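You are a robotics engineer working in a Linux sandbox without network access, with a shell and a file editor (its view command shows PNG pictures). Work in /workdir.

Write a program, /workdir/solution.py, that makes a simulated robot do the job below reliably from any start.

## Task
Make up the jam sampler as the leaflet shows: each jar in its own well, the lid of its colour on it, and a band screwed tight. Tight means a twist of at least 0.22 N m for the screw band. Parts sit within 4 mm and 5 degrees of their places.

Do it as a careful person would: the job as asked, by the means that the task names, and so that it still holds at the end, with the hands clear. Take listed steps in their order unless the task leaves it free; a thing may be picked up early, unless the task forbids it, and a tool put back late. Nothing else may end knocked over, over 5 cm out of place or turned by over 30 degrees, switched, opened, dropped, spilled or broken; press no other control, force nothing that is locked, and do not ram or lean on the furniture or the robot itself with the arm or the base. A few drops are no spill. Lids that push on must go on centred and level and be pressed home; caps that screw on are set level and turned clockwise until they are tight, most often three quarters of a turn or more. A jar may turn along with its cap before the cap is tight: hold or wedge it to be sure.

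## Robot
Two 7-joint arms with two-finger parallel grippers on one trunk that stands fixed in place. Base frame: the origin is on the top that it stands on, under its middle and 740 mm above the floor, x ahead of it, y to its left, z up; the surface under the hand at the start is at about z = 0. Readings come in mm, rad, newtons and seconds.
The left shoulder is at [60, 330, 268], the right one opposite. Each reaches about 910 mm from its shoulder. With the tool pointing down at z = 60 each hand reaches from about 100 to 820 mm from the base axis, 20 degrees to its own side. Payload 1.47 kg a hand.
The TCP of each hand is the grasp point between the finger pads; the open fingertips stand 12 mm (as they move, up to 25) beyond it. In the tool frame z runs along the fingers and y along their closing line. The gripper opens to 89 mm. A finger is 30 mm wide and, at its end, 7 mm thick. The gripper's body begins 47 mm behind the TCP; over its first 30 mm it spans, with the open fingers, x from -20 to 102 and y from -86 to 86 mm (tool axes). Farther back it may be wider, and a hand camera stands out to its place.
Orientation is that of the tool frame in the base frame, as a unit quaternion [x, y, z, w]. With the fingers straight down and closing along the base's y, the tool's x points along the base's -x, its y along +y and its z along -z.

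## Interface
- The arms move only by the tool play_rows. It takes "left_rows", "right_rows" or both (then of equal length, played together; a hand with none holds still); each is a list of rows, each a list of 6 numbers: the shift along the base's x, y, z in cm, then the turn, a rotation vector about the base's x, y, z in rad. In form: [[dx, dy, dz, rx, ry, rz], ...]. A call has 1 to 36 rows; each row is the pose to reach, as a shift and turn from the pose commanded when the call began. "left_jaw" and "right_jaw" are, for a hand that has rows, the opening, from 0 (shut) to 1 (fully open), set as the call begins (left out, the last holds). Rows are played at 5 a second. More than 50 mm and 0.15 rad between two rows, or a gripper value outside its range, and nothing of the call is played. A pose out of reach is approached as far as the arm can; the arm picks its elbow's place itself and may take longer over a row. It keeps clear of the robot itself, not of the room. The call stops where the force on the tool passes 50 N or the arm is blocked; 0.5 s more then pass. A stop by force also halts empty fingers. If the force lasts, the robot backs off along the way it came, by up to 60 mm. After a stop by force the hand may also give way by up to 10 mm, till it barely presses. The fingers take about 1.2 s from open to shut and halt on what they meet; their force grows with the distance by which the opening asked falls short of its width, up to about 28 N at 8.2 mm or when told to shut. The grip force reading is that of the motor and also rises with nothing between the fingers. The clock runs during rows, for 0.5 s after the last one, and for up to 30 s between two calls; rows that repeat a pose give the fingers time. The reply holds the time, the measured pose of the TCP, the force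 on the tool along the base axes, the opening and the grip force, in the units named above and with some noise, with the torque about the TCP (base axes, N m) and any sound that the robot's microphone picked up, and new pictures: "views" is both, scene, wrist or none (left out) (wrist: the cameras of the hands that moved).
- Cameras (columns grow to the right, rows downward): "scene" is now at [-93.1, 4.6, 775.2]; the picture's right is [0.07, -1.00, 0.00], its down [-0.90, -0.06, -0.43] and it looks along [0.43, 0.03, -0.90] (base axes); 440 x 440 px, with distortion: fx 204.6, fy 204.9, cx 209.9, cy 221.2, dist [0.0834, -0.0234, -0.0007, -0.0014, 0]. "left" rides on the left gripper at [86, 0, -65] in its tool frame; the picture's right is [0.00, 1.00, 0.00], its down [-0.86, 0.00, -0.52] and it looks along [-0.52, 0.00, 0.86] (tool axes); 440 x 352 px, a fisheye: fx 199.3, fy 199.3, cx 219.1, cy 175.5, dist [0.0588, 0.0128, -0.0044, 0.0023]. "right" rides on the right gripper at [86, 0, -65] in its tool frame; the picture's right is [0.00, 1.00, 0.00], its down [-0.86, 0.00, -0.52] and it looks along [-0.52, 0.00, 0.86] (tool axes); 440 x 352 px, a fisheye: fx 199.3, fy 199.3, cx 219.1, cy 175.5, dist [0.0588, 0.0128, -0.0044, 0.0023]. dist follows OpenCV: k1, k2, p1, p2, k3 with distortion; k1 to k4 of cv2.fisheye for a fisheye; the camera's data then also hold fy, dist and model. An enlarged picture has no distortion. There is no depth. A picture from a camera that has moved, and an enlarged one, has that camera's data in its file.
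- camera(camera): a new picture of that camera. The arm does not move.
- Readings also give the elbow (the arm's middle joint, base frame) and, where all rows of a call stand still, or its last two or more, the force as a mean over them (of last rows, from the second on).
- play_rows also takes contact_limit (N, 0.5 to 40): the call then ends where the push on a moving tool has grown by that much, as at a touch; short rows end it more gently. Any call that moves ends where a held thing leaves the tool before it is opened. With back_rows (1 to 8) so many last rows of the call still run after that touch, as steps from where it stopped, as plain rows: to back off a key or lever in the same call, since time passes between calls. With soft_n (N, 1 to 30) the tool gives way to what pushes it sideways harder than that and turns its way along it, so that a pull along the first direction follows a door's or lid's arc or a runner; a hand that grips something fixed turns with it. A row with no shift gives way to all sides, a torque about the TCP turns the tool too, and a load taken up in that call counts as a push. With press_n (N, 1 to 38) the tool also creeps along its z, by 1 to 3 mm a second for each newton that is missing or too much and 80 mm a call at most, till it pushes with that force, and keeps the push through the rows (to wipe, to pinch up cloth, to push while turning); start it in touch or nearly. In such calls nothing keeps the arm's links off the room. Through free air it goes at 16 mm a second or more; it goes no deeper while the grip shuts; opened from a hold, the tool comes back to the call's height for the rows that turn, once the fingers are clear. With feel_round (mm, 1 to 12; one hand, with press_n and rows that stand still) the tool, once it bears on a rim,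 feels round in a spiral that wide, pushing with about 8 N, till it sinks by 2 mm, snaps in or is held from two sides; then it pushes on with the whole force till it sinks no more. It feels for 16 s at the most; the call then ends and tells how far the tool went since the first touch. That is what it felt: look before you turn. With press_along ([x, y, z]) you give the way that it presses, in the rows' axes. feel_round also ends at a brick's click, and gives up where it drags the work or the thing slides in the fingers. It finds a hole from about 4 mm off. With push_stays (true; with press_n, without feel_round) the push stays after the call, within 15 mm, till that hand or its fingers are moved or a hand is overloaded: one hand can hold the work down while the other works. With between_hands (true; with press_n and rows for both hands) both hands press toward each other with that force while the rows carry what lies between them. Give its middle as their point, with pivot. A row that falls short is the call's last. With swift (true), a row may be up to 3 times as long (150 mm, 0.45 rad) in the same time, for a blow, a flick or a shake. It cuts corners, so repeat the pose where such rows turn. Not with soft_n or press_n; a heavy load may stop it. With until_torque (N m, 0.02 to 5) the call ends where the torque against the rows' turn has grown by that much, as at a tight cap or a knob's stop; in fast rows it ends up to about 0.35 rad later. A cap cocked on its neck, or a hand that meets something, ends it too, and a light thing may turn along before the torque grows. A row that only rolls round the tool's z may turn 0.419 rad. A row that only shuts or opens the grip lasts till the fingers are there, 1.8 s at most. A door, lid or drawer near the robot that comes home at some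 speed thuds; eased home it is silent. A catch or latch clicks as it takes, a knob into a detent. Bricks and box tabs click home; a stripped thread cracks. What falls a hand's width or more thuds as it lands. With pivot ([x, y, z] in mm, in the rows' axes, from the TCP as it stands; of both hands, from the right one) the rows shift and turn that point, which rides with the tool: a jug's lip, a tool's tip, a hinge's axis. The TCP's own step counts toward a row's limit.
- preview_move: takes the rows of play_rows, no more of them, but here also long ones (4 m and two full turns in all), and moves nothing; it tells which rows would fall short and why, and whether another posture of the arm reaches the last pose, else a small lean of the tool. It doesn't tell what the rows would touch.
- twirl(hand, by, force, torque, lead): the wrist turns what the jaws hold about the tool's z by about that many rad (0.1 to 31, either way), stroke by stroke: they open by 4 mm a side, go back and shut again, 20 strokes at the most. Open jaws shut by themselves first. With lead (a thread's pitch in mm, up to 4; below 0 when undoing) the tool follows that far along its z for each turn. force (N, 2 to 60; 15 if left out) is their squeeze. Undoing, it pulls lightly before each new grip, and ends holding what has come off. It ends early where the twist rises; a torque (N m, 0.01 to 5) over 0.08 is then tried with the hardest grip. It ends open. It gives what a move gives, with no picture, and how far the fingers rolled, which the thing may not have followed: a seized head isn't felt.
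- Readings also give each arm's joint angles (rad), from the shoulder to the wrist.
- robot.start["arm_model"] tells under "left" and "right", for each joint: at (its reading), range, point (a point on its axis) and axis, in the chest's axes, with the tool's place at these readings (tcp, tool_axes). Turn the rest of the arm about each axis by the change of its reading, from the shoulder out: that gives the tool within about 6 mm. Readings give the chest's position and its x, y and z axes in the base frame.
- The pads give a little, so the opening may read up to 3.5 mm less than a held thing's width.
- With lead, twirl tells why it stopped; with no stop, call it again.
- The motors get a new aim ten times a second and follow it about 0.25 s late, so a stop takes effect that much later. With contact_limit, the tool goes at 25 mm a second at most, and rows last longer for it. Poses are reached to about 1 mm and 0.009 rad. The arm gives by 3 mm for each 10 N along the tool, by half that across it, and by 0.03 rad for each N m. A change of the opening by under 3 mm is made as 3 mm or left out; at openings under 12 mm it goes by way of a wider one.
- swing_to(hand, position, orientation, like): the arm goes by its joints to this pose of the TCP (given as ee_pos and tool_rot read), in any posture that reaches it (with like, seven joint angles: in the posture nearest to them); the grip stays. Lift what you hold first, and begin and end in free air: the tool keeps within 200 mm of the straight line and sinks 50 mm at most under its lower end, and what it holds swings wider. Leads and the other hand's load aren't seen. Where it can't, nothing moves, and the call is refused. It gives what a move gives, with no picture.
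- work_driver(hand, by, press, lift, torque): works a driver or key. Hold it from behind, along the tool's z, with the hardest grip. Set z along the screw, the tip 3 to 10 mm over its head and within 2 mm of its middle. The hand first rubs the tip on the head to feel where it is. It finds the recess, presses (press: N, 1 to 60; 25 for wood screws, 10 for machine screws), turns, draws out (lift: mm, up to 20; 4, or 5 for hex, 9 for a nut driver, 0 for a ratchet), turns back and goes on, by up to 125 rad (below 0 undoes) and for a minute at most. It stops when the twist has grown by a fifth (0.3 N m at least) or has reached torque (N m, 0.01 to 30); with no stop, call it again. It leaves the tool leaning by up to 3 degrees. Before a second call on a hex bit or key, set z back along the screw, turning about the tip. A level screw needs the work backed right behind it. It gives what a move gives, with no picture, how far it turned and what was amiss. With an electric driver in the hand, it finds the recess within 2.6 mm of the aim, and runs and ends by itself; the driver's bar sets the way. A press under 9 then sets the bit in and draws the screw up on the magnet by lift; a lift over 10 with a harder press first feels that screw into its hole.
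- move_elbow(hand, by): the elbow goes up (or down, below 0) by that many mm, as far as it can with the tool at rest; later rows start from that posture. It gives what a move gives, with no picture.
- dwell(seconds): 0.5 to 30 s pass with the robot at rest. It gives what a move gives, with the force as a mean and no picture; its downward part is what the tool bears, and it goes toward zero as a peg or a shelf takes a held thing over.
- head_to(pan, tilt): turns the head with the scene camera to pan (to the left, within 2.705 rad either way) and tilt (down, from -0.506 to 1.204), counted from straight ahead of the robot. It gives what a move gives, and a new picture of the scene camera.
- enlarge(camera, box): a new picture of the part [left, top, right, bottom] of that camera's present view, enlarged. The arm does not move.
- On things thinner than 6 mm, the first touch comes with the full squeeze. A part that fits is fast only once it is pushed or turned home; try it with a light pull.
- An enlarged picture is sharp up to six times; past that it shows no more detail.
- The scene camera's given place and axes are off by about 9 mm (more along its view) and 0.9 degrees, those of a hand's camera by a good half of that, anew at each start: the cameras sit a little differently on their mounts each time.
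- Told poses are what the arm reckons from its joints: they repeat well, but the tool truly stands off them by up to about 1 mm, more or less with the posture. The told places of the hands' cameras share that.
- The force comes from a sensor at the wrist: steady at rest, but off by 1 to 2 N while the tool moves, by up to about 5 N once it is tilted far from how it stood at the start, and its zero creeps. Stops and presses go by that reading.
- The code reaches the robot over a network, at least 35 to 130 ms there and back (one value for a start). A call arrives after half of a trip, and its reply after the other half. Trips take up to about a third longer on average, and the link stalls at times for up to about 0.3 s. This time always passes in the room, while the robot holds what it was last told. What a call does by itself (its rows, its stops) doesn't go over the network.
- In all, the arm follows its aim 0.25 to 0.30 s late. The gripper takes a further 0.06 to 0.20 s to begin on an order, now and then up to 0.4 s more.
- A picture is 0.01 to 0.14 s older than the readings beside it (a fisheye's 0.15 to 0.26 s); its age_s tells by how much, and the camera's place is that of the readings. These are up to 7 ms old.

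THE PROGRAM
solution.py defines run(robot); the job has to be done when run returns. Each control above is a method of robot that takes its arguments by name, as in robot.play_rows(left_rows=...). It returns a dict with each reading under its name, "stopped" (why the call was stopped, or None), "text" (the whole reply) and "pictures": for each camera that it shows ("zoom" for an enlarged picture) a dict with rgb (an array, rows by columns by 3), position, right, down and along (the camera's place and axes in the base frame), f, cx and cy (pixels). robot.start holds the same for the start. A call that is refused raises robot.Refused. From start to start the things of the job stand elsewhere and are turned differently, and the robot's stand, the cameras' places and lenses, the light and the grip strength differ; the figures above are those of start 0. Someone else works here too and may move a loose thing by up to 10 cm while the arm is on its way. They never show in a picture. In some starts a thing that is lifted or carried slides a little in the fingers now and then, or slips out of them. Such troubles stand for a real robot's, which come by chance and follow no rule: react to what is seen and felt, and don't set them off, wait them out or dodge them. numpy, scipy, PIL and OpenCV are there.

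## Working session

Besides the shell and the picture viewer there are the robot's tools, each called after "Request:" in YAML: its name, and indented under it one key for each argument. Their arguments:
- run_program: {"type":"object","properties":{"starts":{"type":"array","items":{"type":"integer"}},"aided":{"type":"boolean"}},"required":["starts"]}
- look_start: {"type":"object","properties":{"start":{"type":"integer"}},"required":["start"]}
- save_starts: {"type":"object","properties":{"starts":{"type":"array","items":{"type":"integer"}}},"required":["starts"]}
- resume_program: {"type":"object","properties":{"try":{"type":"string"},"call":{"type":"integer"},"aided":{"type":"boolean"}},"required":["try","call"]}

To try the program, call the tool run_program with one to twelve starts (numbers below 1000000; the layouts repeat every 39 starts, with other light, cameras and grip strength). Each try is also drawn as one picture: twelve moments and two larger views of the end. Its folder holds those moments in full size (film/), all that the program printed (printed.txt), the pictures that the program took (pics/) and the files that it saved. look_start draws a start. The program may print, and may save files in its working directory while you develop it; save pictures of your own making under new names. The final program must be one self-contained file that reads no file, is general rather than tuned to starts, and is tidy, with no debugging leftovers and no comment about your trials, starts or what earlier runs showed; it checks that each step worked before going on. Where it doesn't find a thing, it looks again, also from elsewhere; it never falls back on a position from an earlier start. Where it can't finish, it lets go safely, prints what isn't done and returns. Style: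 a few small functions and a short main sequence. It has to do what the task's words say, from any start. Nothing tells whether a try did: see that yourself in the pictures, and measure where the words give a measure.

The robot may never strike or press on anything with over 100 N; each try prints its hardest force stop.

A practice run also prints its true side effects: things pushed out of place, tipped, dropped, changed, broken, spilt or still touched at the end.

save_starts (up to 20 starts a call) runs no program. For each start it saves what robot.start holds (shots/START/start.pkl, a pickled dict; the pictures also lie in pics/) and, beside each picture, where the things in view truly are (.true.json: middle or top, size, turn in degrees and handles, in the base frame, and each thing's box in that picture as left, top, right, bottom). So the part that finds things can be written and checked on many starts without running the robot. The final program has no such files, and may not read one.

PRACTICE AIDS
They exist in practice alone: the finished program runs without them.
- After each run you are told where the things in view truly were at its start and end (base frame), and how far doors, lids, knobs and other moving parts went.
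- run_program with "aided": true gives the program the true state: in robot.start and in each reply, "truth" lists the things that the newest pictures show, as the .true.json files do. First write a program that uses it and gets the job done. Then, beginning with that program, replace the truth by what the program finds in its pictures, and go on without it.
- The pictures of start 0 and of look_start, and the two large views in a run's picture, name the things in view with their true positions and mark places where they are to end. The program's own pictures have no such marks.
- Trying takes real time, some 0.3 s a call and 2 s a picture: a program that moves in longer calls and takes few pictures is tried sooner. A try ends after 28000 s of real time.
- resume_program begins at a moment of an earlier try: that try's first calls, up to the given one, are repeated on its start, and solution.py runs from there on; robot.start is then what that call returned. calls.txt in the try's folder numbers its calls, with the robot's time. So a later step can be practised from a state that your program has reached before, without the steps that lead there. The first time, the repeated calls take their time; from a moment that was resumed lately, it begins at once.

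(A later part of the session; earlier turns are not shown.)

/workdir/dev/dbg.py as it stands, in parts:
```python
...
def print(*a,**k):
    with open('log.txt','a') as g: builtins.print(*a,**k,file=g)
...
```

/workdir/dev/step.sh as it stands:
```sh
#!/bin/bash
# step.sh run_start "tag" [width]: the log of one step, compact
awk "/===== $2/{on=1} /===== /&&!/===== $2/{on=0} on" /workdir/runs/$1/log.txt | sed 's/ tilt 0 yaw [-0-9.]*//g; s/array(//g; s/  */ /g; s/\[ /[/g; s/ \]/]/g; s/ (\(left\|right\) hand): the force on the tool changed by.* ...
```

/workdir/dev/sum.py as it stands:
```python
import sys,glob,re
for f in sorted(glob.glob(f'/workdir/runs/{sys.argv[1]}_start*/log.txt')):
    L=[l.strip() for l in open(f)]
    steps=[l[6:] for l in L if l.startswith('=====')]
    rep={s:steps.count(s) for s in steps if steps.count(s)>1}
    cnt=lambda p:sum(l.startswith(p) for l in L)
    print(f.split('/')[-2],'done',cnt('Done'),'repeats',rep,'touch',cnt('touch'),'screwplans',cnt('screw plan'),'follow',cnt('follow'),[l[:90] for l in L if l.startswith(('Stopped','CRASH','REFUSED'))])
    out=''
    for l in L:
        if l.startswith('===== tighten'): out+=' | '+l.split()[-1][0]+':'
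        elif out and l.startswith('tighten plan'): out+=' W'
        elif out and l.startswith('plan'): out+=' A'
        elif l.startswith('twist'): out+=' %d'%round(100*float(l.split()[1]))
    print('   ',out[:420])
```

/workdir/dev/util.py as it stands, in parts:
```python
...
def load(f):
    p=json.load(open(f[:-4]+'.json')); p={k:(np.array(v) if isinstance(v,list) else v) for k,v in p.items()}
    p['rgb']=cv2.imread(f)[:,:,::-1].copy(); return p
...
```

Request:
run_program:
  starts: [83,86,89,90,91,92,93,94,105,112]

```text
start 83: the program ran to its end; ended at 881 s after 466 calls; force stops 0; side effects: none; picture: runs/035_start83/film.png
truly, at the start (base frame, mm): jam caddy middle [279.0, 125.0, 14.0], turned -166.0 degrees; strawberry jam jar middle [592.0, 538.0, 35.0], turned -143.0 degrees; red flat lid middle [286.0, -141.0, 22.0], turned 167.0 degrees; grape jam jar middle [312.0, 330.0, 35.0], turned -40.0 degrees; purple flat lid middle [220.0, -35.0, 22.0], turned 167.0 degrees; peach jam jar middle [467.0, 535.0, 35.0], turned 108.0 degrees; orange flat lid middle [305.0, -55.0, 22.0], turned 167.0 degrees; mint jam jar middle [256.0, 526.0, 35.0], turned 15.0 degrees; green flat lid middle [200.0, -121.0, 22.0], turned 167.0 degrees; screw band middle [614.0, -103.0, 7.0], turned 83.0 degrees; screw band middle [446.0, -96.0, 7.0], turned -79.0 degrees; screw band middle [208.0, 328.0, 7.0], turned -29.0 degrees; screw band middle [153.0, 529.0, 7.0], turned 111.0 degrees; sampler leaflet middle [605.0, 205.0, 133.0], turned -94.0 degrees; lid rest middle [253.0, -88.0, 10.0], turned -103.0 degrees; red and cream tile middle [330.0, -252.0, 10.0], turned -85.0 degrees
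truly, at the end (base frame, mm): jam caddy middle [279.0, 125.0, 14.0], turned -166.0 degrees; strawberry jam jar middle [409.0, 141.0, 47.0], turned 160.0 degrees; red flat lid middle [409.0, 141.0, 82.0], turned 168.0 degrees; grape jam jar middle [326.0, 121.0, 47.0], turned -75.0 degrees; purple flat lid middle [326.0, 121.0, 82.0], turned 152.0 degrees; peach jam jar middle [242.0, 101.0, 47.0], turned 41.0 degrees; orange flat lid middle [242.0, 101.0, 82.0], turned 160.0 degrees; mint jam jar middle [158.0, 82.0, 47.0], turned -72.0 degrees; green flat lid middle [158.0, 82.0, 82.0], turned 141.0 degrees; screw band middle [158.0, 82.0, 78.0], turned 154.0 degrees; screw band middle [242.0, 101.0, 78.0], turned -62.0 degrees; screw band middle [326.0, 121.0, 78.0], turned -58.0 degrees; screw band middle [409.0, 141.0, 78.0], turned 10.0 degrees; green and cream tile middle [250.0, -412.0, 10.0], turned -92.0 degrees

start 86: the program ran to its end; ended at 1024 s after 564 calls; force stops 0; side effects: none; picture: runs/035_start86/film.png
truly, at the start (base frame, mm): jam caddy middle [261.0, -136.0, 14.0], turned -9.0 degrees; strawberry jam jar middle [109.0, 192.0, 35.0], turned 76.0 degrees; red flat lid middle [290.0, -530.0, 22.0], turned 173.0 degrees; grape jam jar middle [325.0, 212.0, 35.0], turned 141.0 degrees; purple flat lid middle [213.0, -432.0, 22.0], turned 173.0 degrees; peach jam jar middle [418.0, 215.0, 35.0], turned 115.0 degrees; orange flat lid middle [301.0, -442.0, 22.0], turned 173.0 degrees; mint jam jar middle [250.0, 95.0, 35.0], turned -33.0 degrees; green flat lid middle [203.0, -519.0, 22.0], turned 173.0 degrees; screw band middle [395.0, -352.0, 7.0], turned -33.0 degrees; screw band middle [241.0, -289.0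, 7.0], turned -113.0 degrees; screw band middle [348.0, -6.0, 7.0], turned -78.0 degrees; screw band middle [606.0, 170.0, 7.0], turned 134.0 degrees; sampler leaflet middle [585.0, -141.0, 133.0], turned -85.0 degrees; lid rest middle [252.0, -481.0, 10.0], turned -97.0 degrees
truly, at the end (base frame, mm): jam caddy middle [262.0, -136.0, 14.0], turned -9.0 degrees; strawberry jam jar middle [137.0, -103.0, 47.0], turned 84.0 degrees; red flat lid middle [137.0, -102.0, 82.0], turned -88.0 degrees; grape jam jar middle [222.0, -117.0, 47.0], turned 101.0 degrees; purple flat lid middle [222.0, -116.0, 82.0], turned -146.0 degrees; peach jam jar middle [309.0, -129.0, 47.0], turned 70.0 degrees; orange flat lid middle [309.0, -129.0, 82.0], turned 152.0 degrees; mint jam jar middle [393.0, -141.0, 47.0], turned -44.0 degrees; green flat lid middle [393.0, -141.0, 82.0], turned -126.0 degrees; screw band middle [393.0, -141.0, 78.0], turned -18.0 degrees; screw band middle [309.0, -129.0, 78.0], turned -121.0 degrees; screw band middle [222.0, -117.0, 78.0], turned -101.0 degrees; screw band middle [137.0, -103.0, 78.0], turned 88.0 degrees; rotor vane middle [317.0, 690.0, 40.0], turned -90.0 degrees; red and cream tile middle [250.0, -732.0, 10.0], turned -89.0 degrees; blue and yellow tile middle [250.0, -652.0, 10.0], turned -92.0 degrees

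start 89: the program ran to its end; ended at 952 s after 529 calls; force stops 0; side effects: none; picture: runs/035_start89/film.png
truly, at the start (base frame, mm): jam caddy middle [239.0, -139.0, 14.0], turned -176.0 degrees; strawberry jam jar middle [350.0, 247.0, 35.0], turned 97.0 degrees; red flat lid middle [333.0, -408.0, 22.0], turned 167.0 degrees; grape jam jar middle [379.0, 398.0, 35.0], turned 31.0 degrees; purple flat lid middle [266.0, -302.0, 22.0], turned 167.0 degrees; peach jam jar middle [525.0, 295.0, 35.0], turned -14.0 degrees; orange flat lid middle [352.0, -322.0, 22.0], turned 167.0 degrees; mint jam jar middle [296.0, 59.0, 35.0], turned 174.0 degrees; green flat lid middle [247.0, -388.0, 22.0], turned 167.0 degrees; screw band middle [552.0, -292.0, 7.0], turned -169.0 degrees; screw band middle [448.0, -313.0, 7.0], turned -170.0 degrees; screw band middle [199.0, 81.0, 7.0], turned 119.0 degrees; screw band middle [223.0, 258.0, 7.0], turned 21.0 degrees; sampler leaflet middle [590.0, -9.0, 133.0], turned -74.0 degrees; lid rest middle [300.0, -355.0, 10.0], turned -103.0 degrees; red and cream tile middle [330.0, -552.0, 10.0], turned -85.0 degrees
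truly, at the end (base frame, mm): jam caddy middle [240.0, -138.0, 14.0], turned -176.0 degrees; strawberry jam jar middle [369.0, -143.0, 47.0], turned 47.0 degrees; red flat lid middle [369.0, -143.0, 82.0], turned -172.0 degrees; grape jam jar middle [284.0, -148.0, 47.0], turned -43.0 degrees; purple flat lid middle [284.0, -148.0, 82.0], turned 172.0 degrees; peach jam jar middle [199.0, -153.0, 47.0], turned -145.0 degrees; orange flat lid middle [199.0, -153.0, 82.0], turned 179.0 degrees; mint jam jar middle [112.0, -162.0, 47.0], turned -170.0 degrees; green flat lid middle [112.0, -161.0, 82.0], turned -165.0 degrees; screw band middle [199.0, -153.0, 78.0], turned -120.0 degrees; screw band middle [112.0, -162.0, 78.0], turned -169.0 degrees; screw band middle [284.0, -148.0, 78.0], turned 121.0 degrees; screw band middle [369.0, -143.0, 78.0], turned 16.0 degrees; green and cream tile middle [250.0, -712.0, 10.0], turned -92.0 degrees; rotor vane middle [317.0, 790.0, 40.0], turned -90.0 degrees; red and cream tile middle [250.0, -632.0, 10.0], turned -89.0 degrees

start 90: the program ran to its end; ended at 944 s after 525 calls; force stops 0; side effects: none; picture: runs/035_start90/film.png
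truly, at the start (base frame, mm): jam caddy middle [314.0, -15.0, 14.0], turned -65.0 degrees; strawberry jam jar middle [198.0, 236.0, 35.0], turned -2.0 degrees; red flat lid middle [279.0, -411.0, 22.0], turned 175.0 degrees; grape jam jar middle [100.0, 22.0, 35.0], turned -98.0 degrees; purple flat lid middle [199.0, -316.0, 22.0], turned 175.0 degrees; peach jam jar middle [572.0, 307.0, 35.0], turned 70.0 degrees; orange flat lid middle [287.0, -324.0, 22.0], turned 175.0 degrees; mint jam jar middle [184.0, 397.0, 35.0], turned -18.0 degrees; green flat lid middle [191.0, -403.0, 22.0], turned 175.0 degrees; screw band middle [53.0, -176.0, 7.0], turned 126.0 degrees; screw band middle [484.0, -424.0, 7.0], turned 127.0 degrees; screw band middle [290.0, 277.0, 7.0], turned 54.0 degrees; screw band middle [381.0, 407.0, 7.0], turned -29.0 degrees; sampler leaflet middle [586.0, -93.0, 133.0], turned -93.0 degrees; lid rest middle [239.0, -364.0, 10.0], turned -95.0 degrees; red and cream tile middle [280.0, -502.0, 10.0], turned -85.0 degrees
truly, at the end (base frame, mm): jam caddy middle [316.0, -15.0, 14.0], turned -65.0 degrees; strawberry jam jar middle [274.0, 107.0, 47.0], turned -24.0 degrees; red flat lid middle [274.0, 107.0, 82.0], turned -98.0 degrees; grape jam jar middle [312.0, 29.0, 47.0], turned -149.0 degrees; purple flat lid middle [312.0, 30.0, 82.0], turned -127.0 degrees; peach jam jar middle [347.0, -47.0, 47.0], turned 12.0 degrees; orange flat lid middle [347.0, -47.0, 82.0], turned -114.0 degrees; mint jam jar middle [384.0, -124.0, 47.0], turned -152.0 degrees; green flat lid middle [385.0, -124.0, 82.0], turned -99.0 degrees; screw band middle [347.0, -47.0, 78.0], turned 113.0 degrees; screw band middle [384.0, -124.0, 78.0],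 turned -150.0 degrees; screw band middle [312.0, 29.0, 78.0], turned 9.0 degrees; screw band middle [274.0, 107.0, 78.0], turned -95.0 degrees; green and cream tile middle [200.0, -662.0, 10.0], turned -92.0 degrees; red and cream tile middle [280.0, -662.0, 10.0], turned 177.0 degrees; red and cream tile middle [200.0, -582.0, 10.0], turned -89.0 degrees

start 91: the program ran to its end; ended at 927 s after 479 calls; force stops 0; side effects: none; picture: runs/035_start91/film.png
truly, at the start (base frame, mm): jam caddy middle [249.0, -22.0, 14.0], turned -160.0 degrees; strawberry jam jar middle [377.0, 240.0, 35.0], turned 15.0 degrees; red flat lid middle [386.0, -407.0, 22.0], turned 160.0 degrees; grape jam jar middle [253.0, 370.0, 35.0], turned 123.0 degrees; purple flat lid middle [334.0, -295.0, 22.0], turned 160.0 degrees; peach jam jar middle [348.0, 360.0, 35.0], turned -173.0 degrees; orange flat lid middle [416.0, -325.0, 22.0], turned 160.0 degrees; mint jam jar middle [560.0, 297.0, 35.0], turned -21.0 degrees; green flat lid middle [304.0, -377.0, 22.0], turned 160.0 degrees; screw band middle [535.0, -319.0, 7.0], turned 8.0 degrees; screw band middle [95.0, -221.0, 7.0], turned 153.0 degrees; screw band middle [202.0, 159.0, 7.0], turned -176.0 degrees; screw band middle [94.0, 187.0, 7.0], turned -87.0 degrees; sampler leaflet middle [569.0, 13.0, 133.0], turned -85.0 degrees; lid rest middle [360.0, -351.0, 10.0], turned -110.0 degrees; red and cream tile middle [330.0, -502.0, 10.0], turned -85.0 degrees
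truly, at the end (base frame, mm): jam caddy middle [250.0, -22.0, 14.0], turned -160.0 degrees; strawberry jam jar middle [377.0, 8.0, 47.0], turned -25.0 degrees; red flat lid middle [376.0, 8.0, 82.0], turned -151.0 degrees; grape jam jar middle [294.0, -22.0, 47.0], turned 60.0 degrees; purple flat lid middle [294.0, -22.0, 82.0], turned 167.0 degrees; peach jam jar middle [214.0, -51.0, 47.0], turned 149.0 degrees; orange flat lid middle [214.0, -51.0, 82.0], turned -148.0 degrees; mint jam jar middle [134.0, -79.0, 47.0], turned 127.0 degrees; green flat lid middle [135.0, -79.0, 82.0], turned -153.0 degrees; screw band middle [134.0, -79.0, 78.0], turned 42.0 degrees; screw band middle [214.0, -51.0, 78.0], turned 160.0 degrees; screw band middle [294.0, -22.0, 78.0], turned -164.0 degrees; screw band middle [377.0, 8.0, 78.0], turned -41.0 degrees; green and cream tile middle [250.0, -662.0, 10.0], turned -92.0 degrees; rotor vane middle [317.0, 840.0, 40.0], turned -90.0 degrees; red and cream tile middle [250.0, -582.0, 10.0], turned -89.0 degrees

start 92: the program ran to its end; ended at 896 s after 472 calls; force stops 0; side effects: none; picture: runs/035_start92/film.png
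truly, at the start (base frame, mm): jam caddy middle [319.0, -39.0, 14.0], turned -90.0 degrees; strawberry jam jar middle [438.0, 23.0, 35.0], turned 96.0 degrees; red flat lid middle [435.0, -423.0, 22.0], turned -166.0 degrees; grape jam jar middle [467.0, 247.0, 35.0], turned 129.0 degrees; purple flat lid middle [329.0, -359.0, 22.0], turned -166.0 degrees; peach jam jar middle [78.0, 212.0, 35.0], turned 101.0 degrees; orange flat lid middle [414.0, -338.0, 22.0], turned -166.0 degrees; mint jam jar middle [268.0, 188.0, 35.0], turned -1.0 degrees; green flat lid middle [350.0, -444.0, 22.0], turned -166.0 degrees; screw band middle [566.0, -434.0, 7.0], turned 124.0 degrees; screw band middle [432.0, -172.0, 7.0], turned 40.0 degrees; screw band middle [334.0, 399.0, 7.0], turned 85.0 degrees; screw band middle [138.0, -34.0, 7.0], turned 52.0 degrees; lid rest middle [382.0, -391.0, 10.0], turned -76.0 degrees; sampler leaflet middle [612.0, -78.0, 133.0], turned -94.0 degrees; red and cream tile middle [330.0, -552.0, 10.0], turned -85.0 degrees
truly, at the end (base frame, mm): jam caddy middle [320.0, -39.0, 14.0], turned -90.0 degrees; strawberry jam jar middle [334.0, 89.0, 47.0], turned 95.0 degrees; red flat lid middle [334.0, 89.0, 82.0], turned -108.0 degrees; grape jam jar middle [335.0, 5.0, 47.0], turned 84.0 degrees; purple flat lid middle [335.0, 5.0, 82.0], turned -112.0 degrees; peach jam jar middle [335.0, -82.0, 47.0], turned 119.0 degrees; orange flat lid middle [335.0, -82.0, 82.0], turned -121.0 degrees; mint jam jar middle [336.0, -166.0, 47.0], turned -45.0 degrees; green flat lid middle [335.0, -167.0, 82.0], turned -121.0 degrees; screw band middle [336.0, -166.0, 78.0], turned 156.0 degrees; screw band middle [335.0, -82.0, 78.0], turned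 54.0 degrees; screw band middle [334.0, 89.0, 78.0], turned -1.0 degrees; screw band middle [335.0, 5.0, 78.0], turned 63.0 degrees; green and cream tile middle [250.0, -712.0, 10.0], turned -92.0 degrees; red and cream tile middle [250.0, -632.0, 10.0], turned -89.0 degrees; red and cream tile middle [330.0, -712.0, 10.0], turned 177.0 degrees

start 93: the program ran to its end; ended at 974 s after 511 calls; force stops 0; side effects: none; picture: runs/035_start93/film.png
truly, at the start (base frame, mm): jam caddy middle [314.0, -181.0, 14.0], turned -90.0 degrees; strawberry jam jar middle [380.0, 71.0, 35.0], turned 96.0 degrees; red flat lid middle [250.0, -543.0, 22.0], turned 171.0 degrees; grape jam jar middle [468.0, -191.0, 35.0], turned 150.0 degrees; purple flat lid middle [178.0, -442.0, 22.0], turned 171.0 degrees; peach jam jar middle [465.0, -31.0, 35.0], turned -22.0 degrees; orange flat lid middle [265.0, -456.0, 22.0], turned 171.0 degrees; mint jam jar middle [193.0, 195.0, 35.0], turned -174.0 degrees; green flat lid middle [164.0, -529.0, 22.0], turned 171.0 degrees; screw band middle [162.0, -179.0, 7.0], turned -147.0 degrees; screw band middle [485.0, -368.0, 7.0], turned 122.0 degrees; screw band middle [145.0, -15.0, 7.0], turned -26.0 degrees; screw band middle [385.0, 257.0, 7.0], turned -12.0 degrees; sampler leaflet middle [647.0, -93.0, 133.0], turned -95.0 degrees; red and cream tile middle [250.0, -732.0, 10.0], turned -89.0 degrees; blue and yellow tile middle [250.0, -652.0, 10.0], turned -92.0 degrees
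truly, at the end (base frame, mm): jam caddy middle [316.0, -182.0, 14.0], turned -90.0 degrees; strawberry jam jar middle [331.0, -54.0, 47.0], turned 84.0 degrees; red flat lid middle [332.0, -54.0, 82.0], turned -92.0 degrees; grape jam jar middle [331.0, -140.0, 47.0], turned 162.0 degrees; purple flat lid middle [331.0, -139.0, 82.0], turned -105.0 degrees; peach jam jar middle [329.0, -224.0, 47.0], turned -19.0 degrees; orange flat lid middle [329.0, -224.0, 82.0], turned -107.0 degrees; mint jam jar middle [330.0, -310.0, 47.0], turned -1.0 degrees; green flat lid middle [331.0, -310.0, 82.0], turned -95.0 degrees; screw band middle [329.0, -224.0, 78.0], turned -159.0 degrees; screw band middle [330.0, -310.0, 78.0], turned 171.0 degrees; screw band middle [331.0, -140.0, 78.0], turned -38.0 degrees; screw band middle [331.0, -54.0, 78.0], turned -71.0 degrees; rotor vane middle [317.0, 690.0, 40.0], turned -90.0 degrees; red and cream tile middle [250.0, -732.0, 10.0], turned -89.0 degrees; blue and yellow tile middle [250.0, -652.0, 10.0], turned -92.0 degrees

start 94: the program ran to its end; ended at 894 s after 508 calls; force stops 0; side effects: none; picture: runs/035_start94/film.png
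truly, at the start (base frame, mm): jam caddy middle [307.0, 158.0, 14.0], turned -94.0 degrees; strawberry jam jar middle [126.0, 451.0, 35.0], turned 30.0 degrees; red flat lid middle [303.0, -166.0, 22.0], turned 178.0 degrees; grape jam jar middle [259.0, 437.0, 35.0], turned -76.0 degrees; purple flat lid middle [218.0, -76.0, 22.0], turned 178.0 degrees; peach jam jar middle [430.0, 215.0, 35.0], turned -118.0 degrees; orange flat lid middle [306.0, -78.0, 22.0], turned 178.0 degrees; mint jam jar middle [442.0, 99.0, 35.0], turned -162.0 degrees; green flat lid middle [215.0, -164.0, 22.0], turned 178.0 degrees; screw band middle [638.0, -114.0, 7.0], turned -58.0 degrees; screw band middle [448.0, -11.0, 7.0], turned 38.0 degrees; screw band middle [172.0, 139.0, 7.0], turned 115.0 degrees; screw band middle [169.0, 310.0, 7.0], turned -135.0 degrees; sampler leaflet middle [614.0, 169.0, 133.0], turned -89.0 degrees; lid rest middle [261.0, -121.0, 10.0], turned -92.0 degrees
truly, at the end (base frame, mm): jam caddy middle [307.0, 158.0, 14.0], turned -94.0 degrees; strawberry jam jar middle [331.0, 284.0, 47.0], turned -39.0 degrees; red flat lid middle [331.0, 284.0, 82.0], turned 177.0 degrees; grape jam jar middle [324.0, 200.0, 47.0], turned -172.0 degrees; purple flat lid middle [324.0, 199.0, 82.0], turned 173.0 degrees; peach jam jar middle [320.0, 113.0, 47.0], turned -160.0 degrees; orange flat lid middle [320.0, 113.0, 82.0], turned 173.0 degrees; mint jam jar middle [313.0, 27.0, 47.0], turned 164.0 degrees; green flat lid middle [312.0, 27.0, 82.0], turned 172.0 degrees; screw band middle [313.0, 27.0, 78.0], turned 31.0 degrees; screw band middle [320.0, 113.0, 78.0], turned 12.0 degrees; screw band middle [324.0, 200.0, 78.0], turned 98.0 degrees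; screw band middle [331.0, 284.0, 78.0], turned -180.0 degrees; green and cream tile middle [250.0, -512.0, 10.0], turned -92.0 degrees; red and cream tile middle [330.0, -512.0, 10.0], turned 177.0 degrees; red and cream tile middle [250.0, -432.0, 10.0], turned -89.0 degrees

start 105: the program ran to its end; ended at 897 s after 487 calls; force stops 0; side effects: none; picture: runs/035_start105/film.png
truly, at the start (base frame, mm): jam caddy middle [318.0, -170.0, 14.0], turned -90.0 degrees; strawberry jam jar middle [496.0, 266.0, 35.0], turned 62.0 degrees; red flat lid middle [246.0, -534.0, 22.0], turned 171.0 degrees; grape jam jar middle [326.0, 294.0, 35.0], turned -89.0 degrees; purple flat lid middle [173.0, -433.0, 22.0], turned 171.0 degrees; peach jam jar middle [479.0, 24.0, 35.0], turned 32.0 degrees; orange flat lid middle [260.0, -447.0, 22.0], turned 171.0 degrees; mint jam jar middle [176.0, 271.0, 35.0], turned 37.0 degrees; green flat lid middle [159.0, -520.0, 22.0], turned 171.0 degrees; screw band middle [465.0, -260.0, 7.0], turned 111.0 degrees; screw band middle [410.0, -457.0, 7.0], turned 44.0 degrees; screw band middle [173.0, 72.0, 7.0], turned 118.0 degrees; screw band middle [170.0, -31.0, 7.0], turned 49.0 degrees; red and cream tile middle [250.0, -732.0, 10.0], turned -89.0 degrees; blue and yellow tile middle [250.0, -652.0, 10.0], turned -92.0 degrees; green and cream tile middle [250.0, -812.0, 10.0], turned -92.0 degrees
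truly, at the end (base frame, mm): jam caddy middle [319.0, -170.0, 14.0], turned -90.0 degrees; strawberry jam jar middle [333.0, -43.0, 47.0], turned 8.0 degrees; red flat lid middle [333.0, -43.0, 82.0], turned -104.0 degrees; grape jam jar middle [333.0, -129.0, 47.0], turned -159.0 degrees; purple flat lid middle [333.0, -129.0, 82.0], turned -110.0 degrees; peach jam jar middle [334.0, -213.0, 47.0], turned 1.0 degrees; orange flat lid middle [333.0, -214.0, 82.0], turned -110.0 degrees; mint jam jar middle [334.0, -299.0, 47.0], turned 100.0 degrees; green flat lid middle [335.0, -299.0, 82.0], turned -96.0 degrees; screw band middle [334.0, -213.0, 78.0], turned 106.0 degrees; screw band middle [334.0, -299.0, 78.0], turned 102.0 degrees; screw band middle [333.0, -43.0, 78.0], turned 110.0 degrees; screw band middle [333.0, -129.0, 78.0], turned 36.0 degrees; rotor vane middle [317.0, 690.0, 40.0], turned -90.0 degrees; red and cream tile middle [250.0, -732.0, 10.0], turned -89.0 degrees; blue and yellow tile middle [250.0, -652.0, 10.0], turned -92.0 degrees

start 112: the program ran to its end; ended at 818 s after 439 calls; force stops 0; side effects: none; picture: runs/035_start112/film.png
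truly, at the start (base frame, mm): jam caddy middle [252.0, -33.0, 14.0], turned -180.0 degrees; strawberry jam jar middle [407.0, 112.0, 35.0], turned -153.0 degrees; red flat lid middle [424.0, -391.0, 22.0], turned -170.0 degrees; grape jam jar middle [358.0, 292.0, 35.0], turned -153.0 degrees; purple flat lid middle [321.0, -320.0, 22.0], turned -170.0 degrees; peach jam jar middle [572.0, 286.0, 35.0], turned -58.0 degrees; orange flat lid middle [408.0, -305.0, 22.0], turned -170.0 degrees; mint jam jar middle [293.0, 110.0, 35.0], turned 46.0 degrees; green flat lid middle [337.0, -407.0, 22.0], turned -170.0 degrees; screw band middle [104.0, -202.0, 7.0], turned 62.0 degrees; screw band middle [263.0, -163.0, 7.0], turned 6.0 degrees; screw band middle [172.0, 155.0, 7.0], turned -54.0 degrees; screw band middle [236.0, 273.0, 7.0], turned -79.0 degrees; sampler leaflet middle [618.0, -76.0, 133.0], turned -79.0 degrees; lid rest middle [372.0, -356.0, 10.0], turned -80.0 degrees; red and cream tile middle [330.0, -552.0, 10.0], turned -85.0 degrees
truly, at the end (base frame, mm): jam caddy middle [253.0, -32.0, 14.0], turned -180.0 degrees; strawberry jam jar middle [383.0, -46.0, 47.0], turned 180.0 degrees; red flat lid middle [383.0, -46.0, 82.0], turned -128.0 degrees; grape jam jar middle [297.0, -47.0, 47.0], turned 160.0 degrees; purple flat lid middle [297.0, -47.0, 82.0], turned -143.0 degrees; peach jam jar middle [211.0, -45.0, 47.0], turned -106.0 degrees; orange flat lid middle [211.0, -45.0, 82.0], turned -139.0 degrees; mint jam jar middle [122.0, -46.0, 47.0], turned 30.0 degrees; green flat lid middle [122.0, -46.0, 82.0], turned -122.0 degrees; screw band middle [122.0, -46.0, 78.0], turned 44.0 degrees; screw band middle [211.0, -45.0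, 78.0], turned -7.0 degrees; screw band middle [297.0, -47.0, 78.0], turned -42.0 degrees; screw band middle [383.0, -46.0, 78.0], turned -100.0 degrees; green and cream tile middle [250.0, -712.0, 10.0], turned -92.0 degrees; rotor vane middle [317.0, 790.0, 40.0], turned -90.0 degrees; red and cream tile middle [250.0, -632.0, 10.0], turned -89.0 degrees
```

```bash
cd /workdir; cp -r dev/src dev/src_035; python3 dev/sum.py 035 | cut -c1-260; grep -c HEARD runs/035_start*/log.txt | tr '\n' ' '
```

```text
035_start105 done 20 repeats {} touch 12 screwplans 4 follow 0 []
     | r: W 11 11 32 42 46 | p: W 26 33 53 | o: W 37 39 45 | g: W 10 11 11 17 33 37 41 7 12 13 17 32 48
035_start112 done 18 repeats {} touch 12 screwplans 4 follow 1 ['Stopped: the orange jar could not be set back in its well. Not done: band of the orange ja']
     | r: W 31 44 | p: W 23 40 42 | o: A
035_start83 done 20 repeats {} touch 12 screwplans 4 follow 0 []
     | r: W 42 50 | p: W 40 46 | o: W 22 22 20 28 39 50 | g: W 32 43
035_start86 done 20 repeats {'lid orange': 5} touch 12 screwplans 4 follow 0 []
     | r: W 27 22 19 11 13 15 27 39 27 24 19 18 22 23 31 36 18 20 15 15 18 | p: W 18 13 12 22 18 31 45 | o: W 35 43 | g: W 38 55
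035_start89 done 20 repeats {} touch 12 screwplans 4 follow 0 []
     | r: W 29 42 49 | p: W 16 29 18 16 8 14 29 12 10 9 11 10 17 30 18 17 10 6 4 2 12 | o: W 32 40 34 30 27 15 10 37 46 | g: W 36 40 52
035_start90 done 20 repeats {} touch 12 screwplans 4 follow 0 []
     | r: W 32 29 28 17 16 20 29 36 34 30 26 18 17 31 36 29 29 17 11 12 30 | p: W 11 22 20 16 26 50 | o: W 36 50 | g: W 30 32 16 16 18 10 16 33 32 18 20 20 16 23 32 31 29 18 17 19 22
035_start91 done 20 repeats {} touch 12 screwplans 4 follow 0 []
     | r: W 32 50 | p: W 24 24 28 30 32 58 | o: W 19 21 23 33 50 | g: W 29 43
035_start92 done 20 repeats {} touch 12 screwplans 4 follow 0 []
     | r: W 31 38 57 | p: W 31 39 53 | o: W 9 15 38 46 | g: W 26 13 19 28 38 49
035_start93 done 20 repeats {} touch 14 screwplans 4 follow 0 []
     | r: W 17 18 24 25 36 49 | p: W 21 19 16 21 40 45 | o: A 34 42 | g: W 15 24 20 21 26 30 46
035_start94 done 20 repeats {} touch 13 screwplans 4 follow 0 []
     | r: W 13 22 36 40 43 | p: A 28 38 64 | o: W 34 47 | g: W 29 30 50
runs/035_start105/log.txt:0 runs/035_start112/log.txt:0 runs/035_start83/log.txt:0 runs/035_start86/log.txt:0 runs/035_start89/log.txt:0 runs/035_start90/log.txt:0 runs/035_start91/log.txt:0 runs/035_start92/log.txt:0 runs/035_start93/log.txt:0 runs/035_start94/log.txt:0 
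```

```bash
cd /workdir; g(){ sed -E 's/ q \[[^]]*\]//'; }; dev/step.sh 035_start112 "tighten orange" 230 | g | cut -c1-170 | head -40; dev/step.sh 035_start89 "tighten purple" 200 | g | cut -c1-120 | grep -v '^twist' | head -40
```

```text
===== tighten orange
 #413 t782 l n29 [186.7 710.1 319.3] 72/-0.1 F [0. 0.4 1.] Tz -0.03 w 66.3 
plan right [210.4 -46.1 96.3 40. 0.]
 #415 t789 r n27 [210. -46.5 145.7] 40/-0.2 F [0.5 0. -0.2] Tz 0.01 w 70.5 jaw=0.79 
locate band orange [210.4 -46.1 85.] 1.00 [0.6 0.6 -0.] [-0. -0.] 0.90 
 #418 t793 r n12 [211.1 -45.4 96.1] 40/0.3 F [0.5 0.1 -0.4] Tz 0.0 w 70.5 act_limit=5 
 #419 t795 r n1 [211.6 -45.3 96.1] 40/0.2 F [0.3 0.2 0.] Tz 0.0 w 56.4 jaw=0.00 
gripped [0.2 0. -0.] 0.90 
 #422 t798 r n6 [211.7 -45.7 213.8] 40/0.2 F [0.6 0.4 -0.5] Tz -0.01 w 14.8 row 5 (right hand): the held thing left the tool; the commanded pose is now the measured one
 #423 t799 r n0 [212. -45.9 213.6] 40/0.4 F [0.6 0.1 -0.2] Tz -0.01 w 0.0 hand=right by=200 
 #425 t800 r n4 [210.1 -46. 195.2] 40/0.1 F [0.3 0.1 0.] Tz 0.01 w 0.0 
 #426 t802 r n1 [210.2 -46. 195.3] 40/-0.0 F [0.5 0.1 -0.1] Tz 0.01 w 69.9 jaw=0.79 
 #427 t804 r n5 [210.5 -46.5 240.] 40/-0.0 F [0.6 0.3 -0.1] Tz -0.01 w 88.9 jaw=1.00 
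 #430 t806 r n6 [253.2 -31. 262.5] 60/0.4 F [0.4 0.2 -0.3] Tz 0.0 w 88.9 
locate band red [382.1 -50.5 85.] 1.00 [1.8 4.1 -0.] [0. -0.] 0.92 
locate band green [124.1 -49.1 85.] 0.92 [-0.9 3.6 -0.] [-0. -0.] 0.88 
follow [-0.2 -4. -0.] [383.9 -46.4 85.] [123.2 -45.5 85.]
Stopped: the orange jar could not be set back in its well. Not done: band of the orange jar tight; band of the green jar tight
 #436 t810 r n1 [253.1 -31. 262.4] 60/0.4 F [0.3 0.1 -0.1] Tz 0.0 w 69.9 jaw=0.79 
 #438 t816 r n26 [186.4 -710.2 319.7] -72/-0.3 F [0.5 0.1 0.1] Tz -0.01 w 69.9 
 #439 t818 l n1 [186.6 710.1 319.1] 72/-0.1 F [-0.1 0.3 1.1] Tz -0.02 w 70.5 jaw=0.79 
===== tighten purple
 #398 t715 l n0 [361.9 -141.4 100.] -25/-48.1 F [0. 0. 0.] Tz 0.04 w 66.0 hand=left by=200 
 #400 t722 l n36 [185.8 709.8 319.] 71/0.3 F [-0.3 -0.8 -0.1] Tz 0.04 w 66.0 
 #401 t723 l n1 [185.6 709.7 319.9] 71/-0.3 F [-0.2 -0.7 0.2] Tz 0.04 w 66.0 
tighten plan left [282.3 -142.6 100. 99.7 48.] [284.4 -169.6 57.4 94.5 -54.]
 #404 t730 l n29 [282.6 -142.6 175.] 100/48.1 F [0.3 -0.4 -0.3] Tz 0.06 w 66.0 jaw=0.74 
band [0.9 -1.4 0.] 0.94 
 #407 t735 l n17 [283.5 -144.1 99.9] 100/48.1 F [0. 0.1 -0.2] Tz 0.06 w 66.0 act_limit=6 
 #409 t742 r n32 [290. -227.2 98.4] 94/-53.9 F [0.8 -0.8 -0.8] Tz 0.06 w 66.0 jaw=0.74 
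 #410 t746 r n16 [285.7 -171. 57.6] 95/-54.0 F [0.5 -1. -0.7] Tz 0.02 w 66.0 act_limit=6 
 #411 t748 r n1 [285.7 -171.1 57.6] 94/-54.0 F [0.6 -1.2 -0.4] Tz 0.02 w 56.1 jaw=0.00 
 #412 t749 l n1 [283.5 -144.1 100.1] 100/48.1 F [0. -0.1 -0.2] Tz 0.07 w 66.0 jaw=0.74 
 #413 t750 l n3 [282.6 -144.1 100.2] 99/48.1 F [-0.1 0.1 -0.1] Tz 0.09 w 66.0 act_limit=6 
 #415 t753 l n1 [281.8 -144.4 100.4] 99/48.1 F [-2.3 0.4 0.7] Tz 0.07 w 56.4 jaw=0.00 
 #416 t754 l n1 [282. -144.6 100.4] 98/48.1 F [-2.7 0.5 0.8] Tz 0.23 w 56.4 
 #417 t755 l n1 [282.1 -144.7 100.4] 97/48.1 F [-2.8 -2.1 -0.3] Tz 0.36 w 56.4 
 #418 t755 l n1 [282.1 -144.5 100.3] 95/48.4 F [-3.2 -1.1 0.] Tz 0.25 w 56.1 
 #419 t756 l n1 [282.3 -144.2 100.3] 94/48.4 F [-3. -1.3 -0.1] Tz 0.23 w 56.1 
 #420 t757 l n1 [282.7 -144.9 100.3] 92/48.2 F [-2.4 -2.3 -0.3] Tz 0.15 w 55.4 
 #421 t758 l n1 [282.8 -144.4 100.2] 91/48.3 F [-2.5 -1. 0.4] Tz 0.21 w 55.4 
 #422 t758 l n1 [282.9 -144.1 100.2] 90/48.0 F [-4.4 0.5 1.3] Tz 0.35 w 55.1 
 #423 t760 l n1 [283. -144.1 100.1] 90/48.1 F [-0.1 -0.3 0.] Tz 0.08 w 65.7 jaw=0.74 
 #424 t762 l n3 [283.7 -143.6 100.] 99/48.1 F [-0.5 -0.8 -0.5] Tz 0.15 w 65.7 act_limit=6 
 #426 t764 l n1 [282.1 -144.5 100.1] 99/47.7 F [-2.6 -0.6 0.2] Tz -0.05 w 56.4 jaw=0.00 
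 #427 t765 l n1 [282.2 -144.5 100.] 98/47.8 F [-3.7 -1. 0.] Tz 0.24 w 56.4 
 #428 t766 l n1 [282.5 -145. 100.] 96/48.0 F [-3.4 -1.5 0.] Tz 0.22 w 56.1 
 #429 t767 l n1 [282.6 -145.1 100.] 95/48.1 F [-3.3 -1.2 0.5] Tz 0.21 w 56.1 
 #430 t768 l n1 [282.8 -145.2 99.9] 93/48.2 F [-3.6 -1.1 0.4] Tz 0.23 w 56.1 
 #431 t768 l n1 [282.8 -145.2 99.9] 91/47.8 F [-3.8 -1. 0.4] Tz 0.22 w 55.4 
 #432 t769 l n1 [283.1 -144.6 99.9] 90/47.9 F [-4.3 -1.1 0.7] Tz 0.29 w 55.4 
 #433 t770 l n1 [283.2 -144.4 99.9] 89/48.0 F [-4. -0.6 0.9] Tz 0.42 w 55.1 
 #434 t771 l n1 [285.3 -143.2 100.] 89/48.1 F [-0.1 0. -0.4] Tz 0.08 w 65.7 jaw=0.74 
 #435 t772 l n3 [282.6 -143.9 100.1] 99/48.0 F [-0.3 -0.6 -0.2] Tz 0.14 w 65.7 act_limit=6 
 #437 t775 l n1 [282.3 -144.1 100.2] 100/47.9 F [-2.4 0.5 0.9] Tz 0.09 w 56.4 jaw=0.00 
 #438 t776 l n1 [282.2 -144.1 100.2] 99/48.0 F [-3.1 -0.1 0.4] Tz 0.32 w 56.4 
 #439 t777 l n1 [282.7 -145. 100.1] 97/47.9 F [-2.9 -1.2 -0.1] Tz 0.32 w 56.4 
 #440 t778 l n1 [282.8 -145.4 100.2] 95/47.8 F [-2.5 -2.1 -0.2] Tz 0.25 w 56.1 
 #441 t778 l n1 [282.9 -145.2 100.1] 94/47.8 F [-2.8 -1.5 0.] Tz 0.21 w 56.1 
 #442 t779 l n1 [283. -145. 100.1] 93/47.9 F [-2.6 -1.6 0.] Tz 0.19 w 56.1 
 #443 t780 l n1 [283.1 -145.1 100.] 91/47.9 F [-3.1 0.3 0.6] Tz 0.17 w 55.4 
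```

```bash
cd /workdir; cat > dev/slides.py <<'E'
import sys,glob,re
num=lambda s:[float(x) for x in re.findall(r'-?\d+\.?\d*',s)]
n=0
for k in sys.argv[1:]:
  for f in sorted(glob.glob(f'/workdir/runs/{k}_start*/log.txt')):
    tag='';out=[]
    for l in open(f):
        if l.startswith('====='): tag=l[6:].strip()
        if l.startswith('gripped'): n+=1
        if l.startswith('held'):
            v=num(l)
            if abs(v[2])>2.5 or abs(v[0])>3 or abs(v[1])>3 or max(map(abs,v[3:5]))>4: out.append(f'{tag} slid {v[:6]}')
        if 'left the tool' in l and 'jaw=0.00' not in l: out.append(f"{tag} OUT {l.split()[3]} z{num(re.search(r'[[].*?[]]',l).group())[2]} {re.search(r'row [0-9]+',l).group()}")
    if out: print(f.split('/')[-2],'; '.join(out))
print(n,'lifts')
E
python3 dev/slides.py 025 026 027 029 030 031 032 035
```

```text
027_start33 jar green slid [-0.1, 0.8, -5.6, -0.2, 0.8, 0.96]
027_start7 jar orange slid [0.7, -2.8, 3.0, 0.8, -0.7, 0.96]
030_start47 jar green slid [0.1, -0.2, -4.6, -0.3, 0.2, 0.95]; band red OUT n25 z175.1 row 11; band red slid [0.8, -0.5, 4.0, 0.1, 0.1, 1.0]; band green OUT n14 z184.7 row 9; band green slid [-3.4, -2.3, -1.5, 1.9, 1.4, 0.62]; band green slid [-3.5, 0.0, -1.1, 2.2, 0.3, 0.58]; band green slid [-3.3, -2.3, -3.9, 1.6, 1.3, 0.6]; band green slid [-3.8, 0.2, -3.4, 1.3, 1.0, 0.62]; band green slid [-2.8, -1.5, -4.1, 1.2, 1.7, 0.6]; band green slid [-3.0, 0.4, -3.4, 1.7, 1.2, 0.64]; band green slid [-2.5, -1.9, -3.8, 0.8, 1.9, 0.56]; band green slid [-3.0, 0.1, -3.1, 1.3, 1.4, 0.64]; band green slid [-2.6, -1.3, -3.5, 1.0, 2.2, 0.6]; band green slid [-3.2, -0.1, -3.7, 2.0, 0.6, 0.64]; band green slid [-3.4, -1.7, -3.8, 1.5, 1.2, 0.57]; band green slid [-2.8, 0.5, -3.2, 1.3, 0.5, 0.62]; band green slid [-3.7, -2.0, -4.5, 1.5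, 2.1, 0.62]; band green slid [-3.2, 0.1, -3.8, 1.4, 1.1, 0.57]
030_start74 jar orange OUT n23 z174.5 row 5
031_start52  OUT n30 z193.9 row 19
032_start44 jar red slid [-2.6, -5.7, 1.2, -4.7, -7.2, 1.0]; jar red slid [0.2, -0.6, 0.1, 0.1, -7.8, 0.9]; lid purple OUT n27 z73.8 row 2
032_start46 jar orange slid [-3.8, 1.1, 1.5, -1.0, 1.8, 0.47]; jar orange OUT n17 z176.3 row 5; lid purple slid [0.1, 1.2, -2.6, 1.4, 1.1, 0.92]
032_start47 jar red slid [-1.9, -0.2, 2.9, -3.2, 2.5, 0.51]; jar orange OUT n10 z193.3 row 7
032_start48 jar red slid [1.8, -2.4, 3.3, -0.5, -0.1, 0.42]; jar orange slid [-3.2, 4.7, -3.9, 1.2, -0.0, 0.39]
032_start73 lid purple slid [-2.8, 3.4, 0.5, -0.3, 1.5, 0.93]
035_start112 jar purple slid [0.8, -0.5, -3.9, 0.3, -0.0, 0.91]; tighten orange OUT n6 z213.8 row 5
478 lifts/workdir/dev/slides.py:13: FutureWarning: Possible nested set at position 1
  if 'left the tool' in l and 'jaw=0.00' not in l: out.append(f"{tag} OUT {l.split()[3]} z{num(re.search(r'[[].*?[]]',l).group())[2]} {re.search(r'row [0-9]+',l).group()}")
```

```bash
cd /workdir; python3 - <<'E'
import glob,pickle,numpy as np
out={}
for f in sorted(glob.glob('runs/0[23]*_start*/log.pkl')):
    G={'left':[],'right':[]}
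    with open(f,'rb') as g:
        while True:
            try: p=pickle.load(g)
            except Exception: break
            r=p.get('readings',{})
            for h in G:
                if 54<r.get(h+'_width',0)<57: G[h].append(r[h+'_grip_force'])
    if G['left'] and G['right']: out[int(f.split('start')[1].split('/')[0])]=[round(float(np.median(G[h])),1) for h in G]
print(out)
E
grep -h 'tighten plan' runs/035_start90/log.txt runs/035_start86/log.txt | tr -s ' '
```

```text
{10: [27.2, 27.4], 24: [27.2, 27.1], 7: [27.3, 27.1], 33: [27.6, 26.9], 6: [27.6, 27.4], 0: [27.3, 27.4], 3: [27.6, 27.1], 34: [27.3, 27.1], 35: [27.3, 27.3], 44: [27.7, 27.6], 47: [27.5, 27.2], 48: [26.3, 26.2], 50: [27.4, 27.4], 73: [27.2, 27.5], 46: [27.3, 27.3], 105: [21.4, 21.2], 112: [27.2, 27.1], 83: [27.2, 26.9], 86: [25.6, 25.3], 89: [26.6, 26.5], 90: [23.7, 23.2], 91: [27.1, 27.2], 92: [27.4, 27.1], 93: [23.4, 23.4], 94: [27.2, 26.9]}
tighten plan right [271.3 107.3 100.7 220.2 28. ] [ 289. 119.7 56.2 -145. -60. ]
tighten plan left [314.2 32.6 100. 30.2 48. ] [291.1 21.8 58.6 205. 44. ]
tighten plan left [ 338.5 -51. 100. -149.8 48. ] [361.6 -40.2 58.6 25. 44. ]
tighten plan left [ 378. -120.1 100. -59.8 -48. ] [ 388.8 -143.3 58.6 -65. 44. ]
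tighten plan left [ 140.9 -95.1 99. -113. -55. ] [ 115.3 -104.4 56.2 1.8 -60. ]
tighten plan right [ 229.1 -122.1 99. 147. -55. ] [224.4 -95.2 56.2 -98.2 -60. ]
tighten plan right [ 306.5 -128.8 100.7 -93. 28. ] [ 309.5 -107.5 56.2 -98.2 -60. ]
tighten plan left [ 390.9 -136.6 100.6 107. 42. ] [ 395.9 -160.4 57.4 101.8 -54. ]
```

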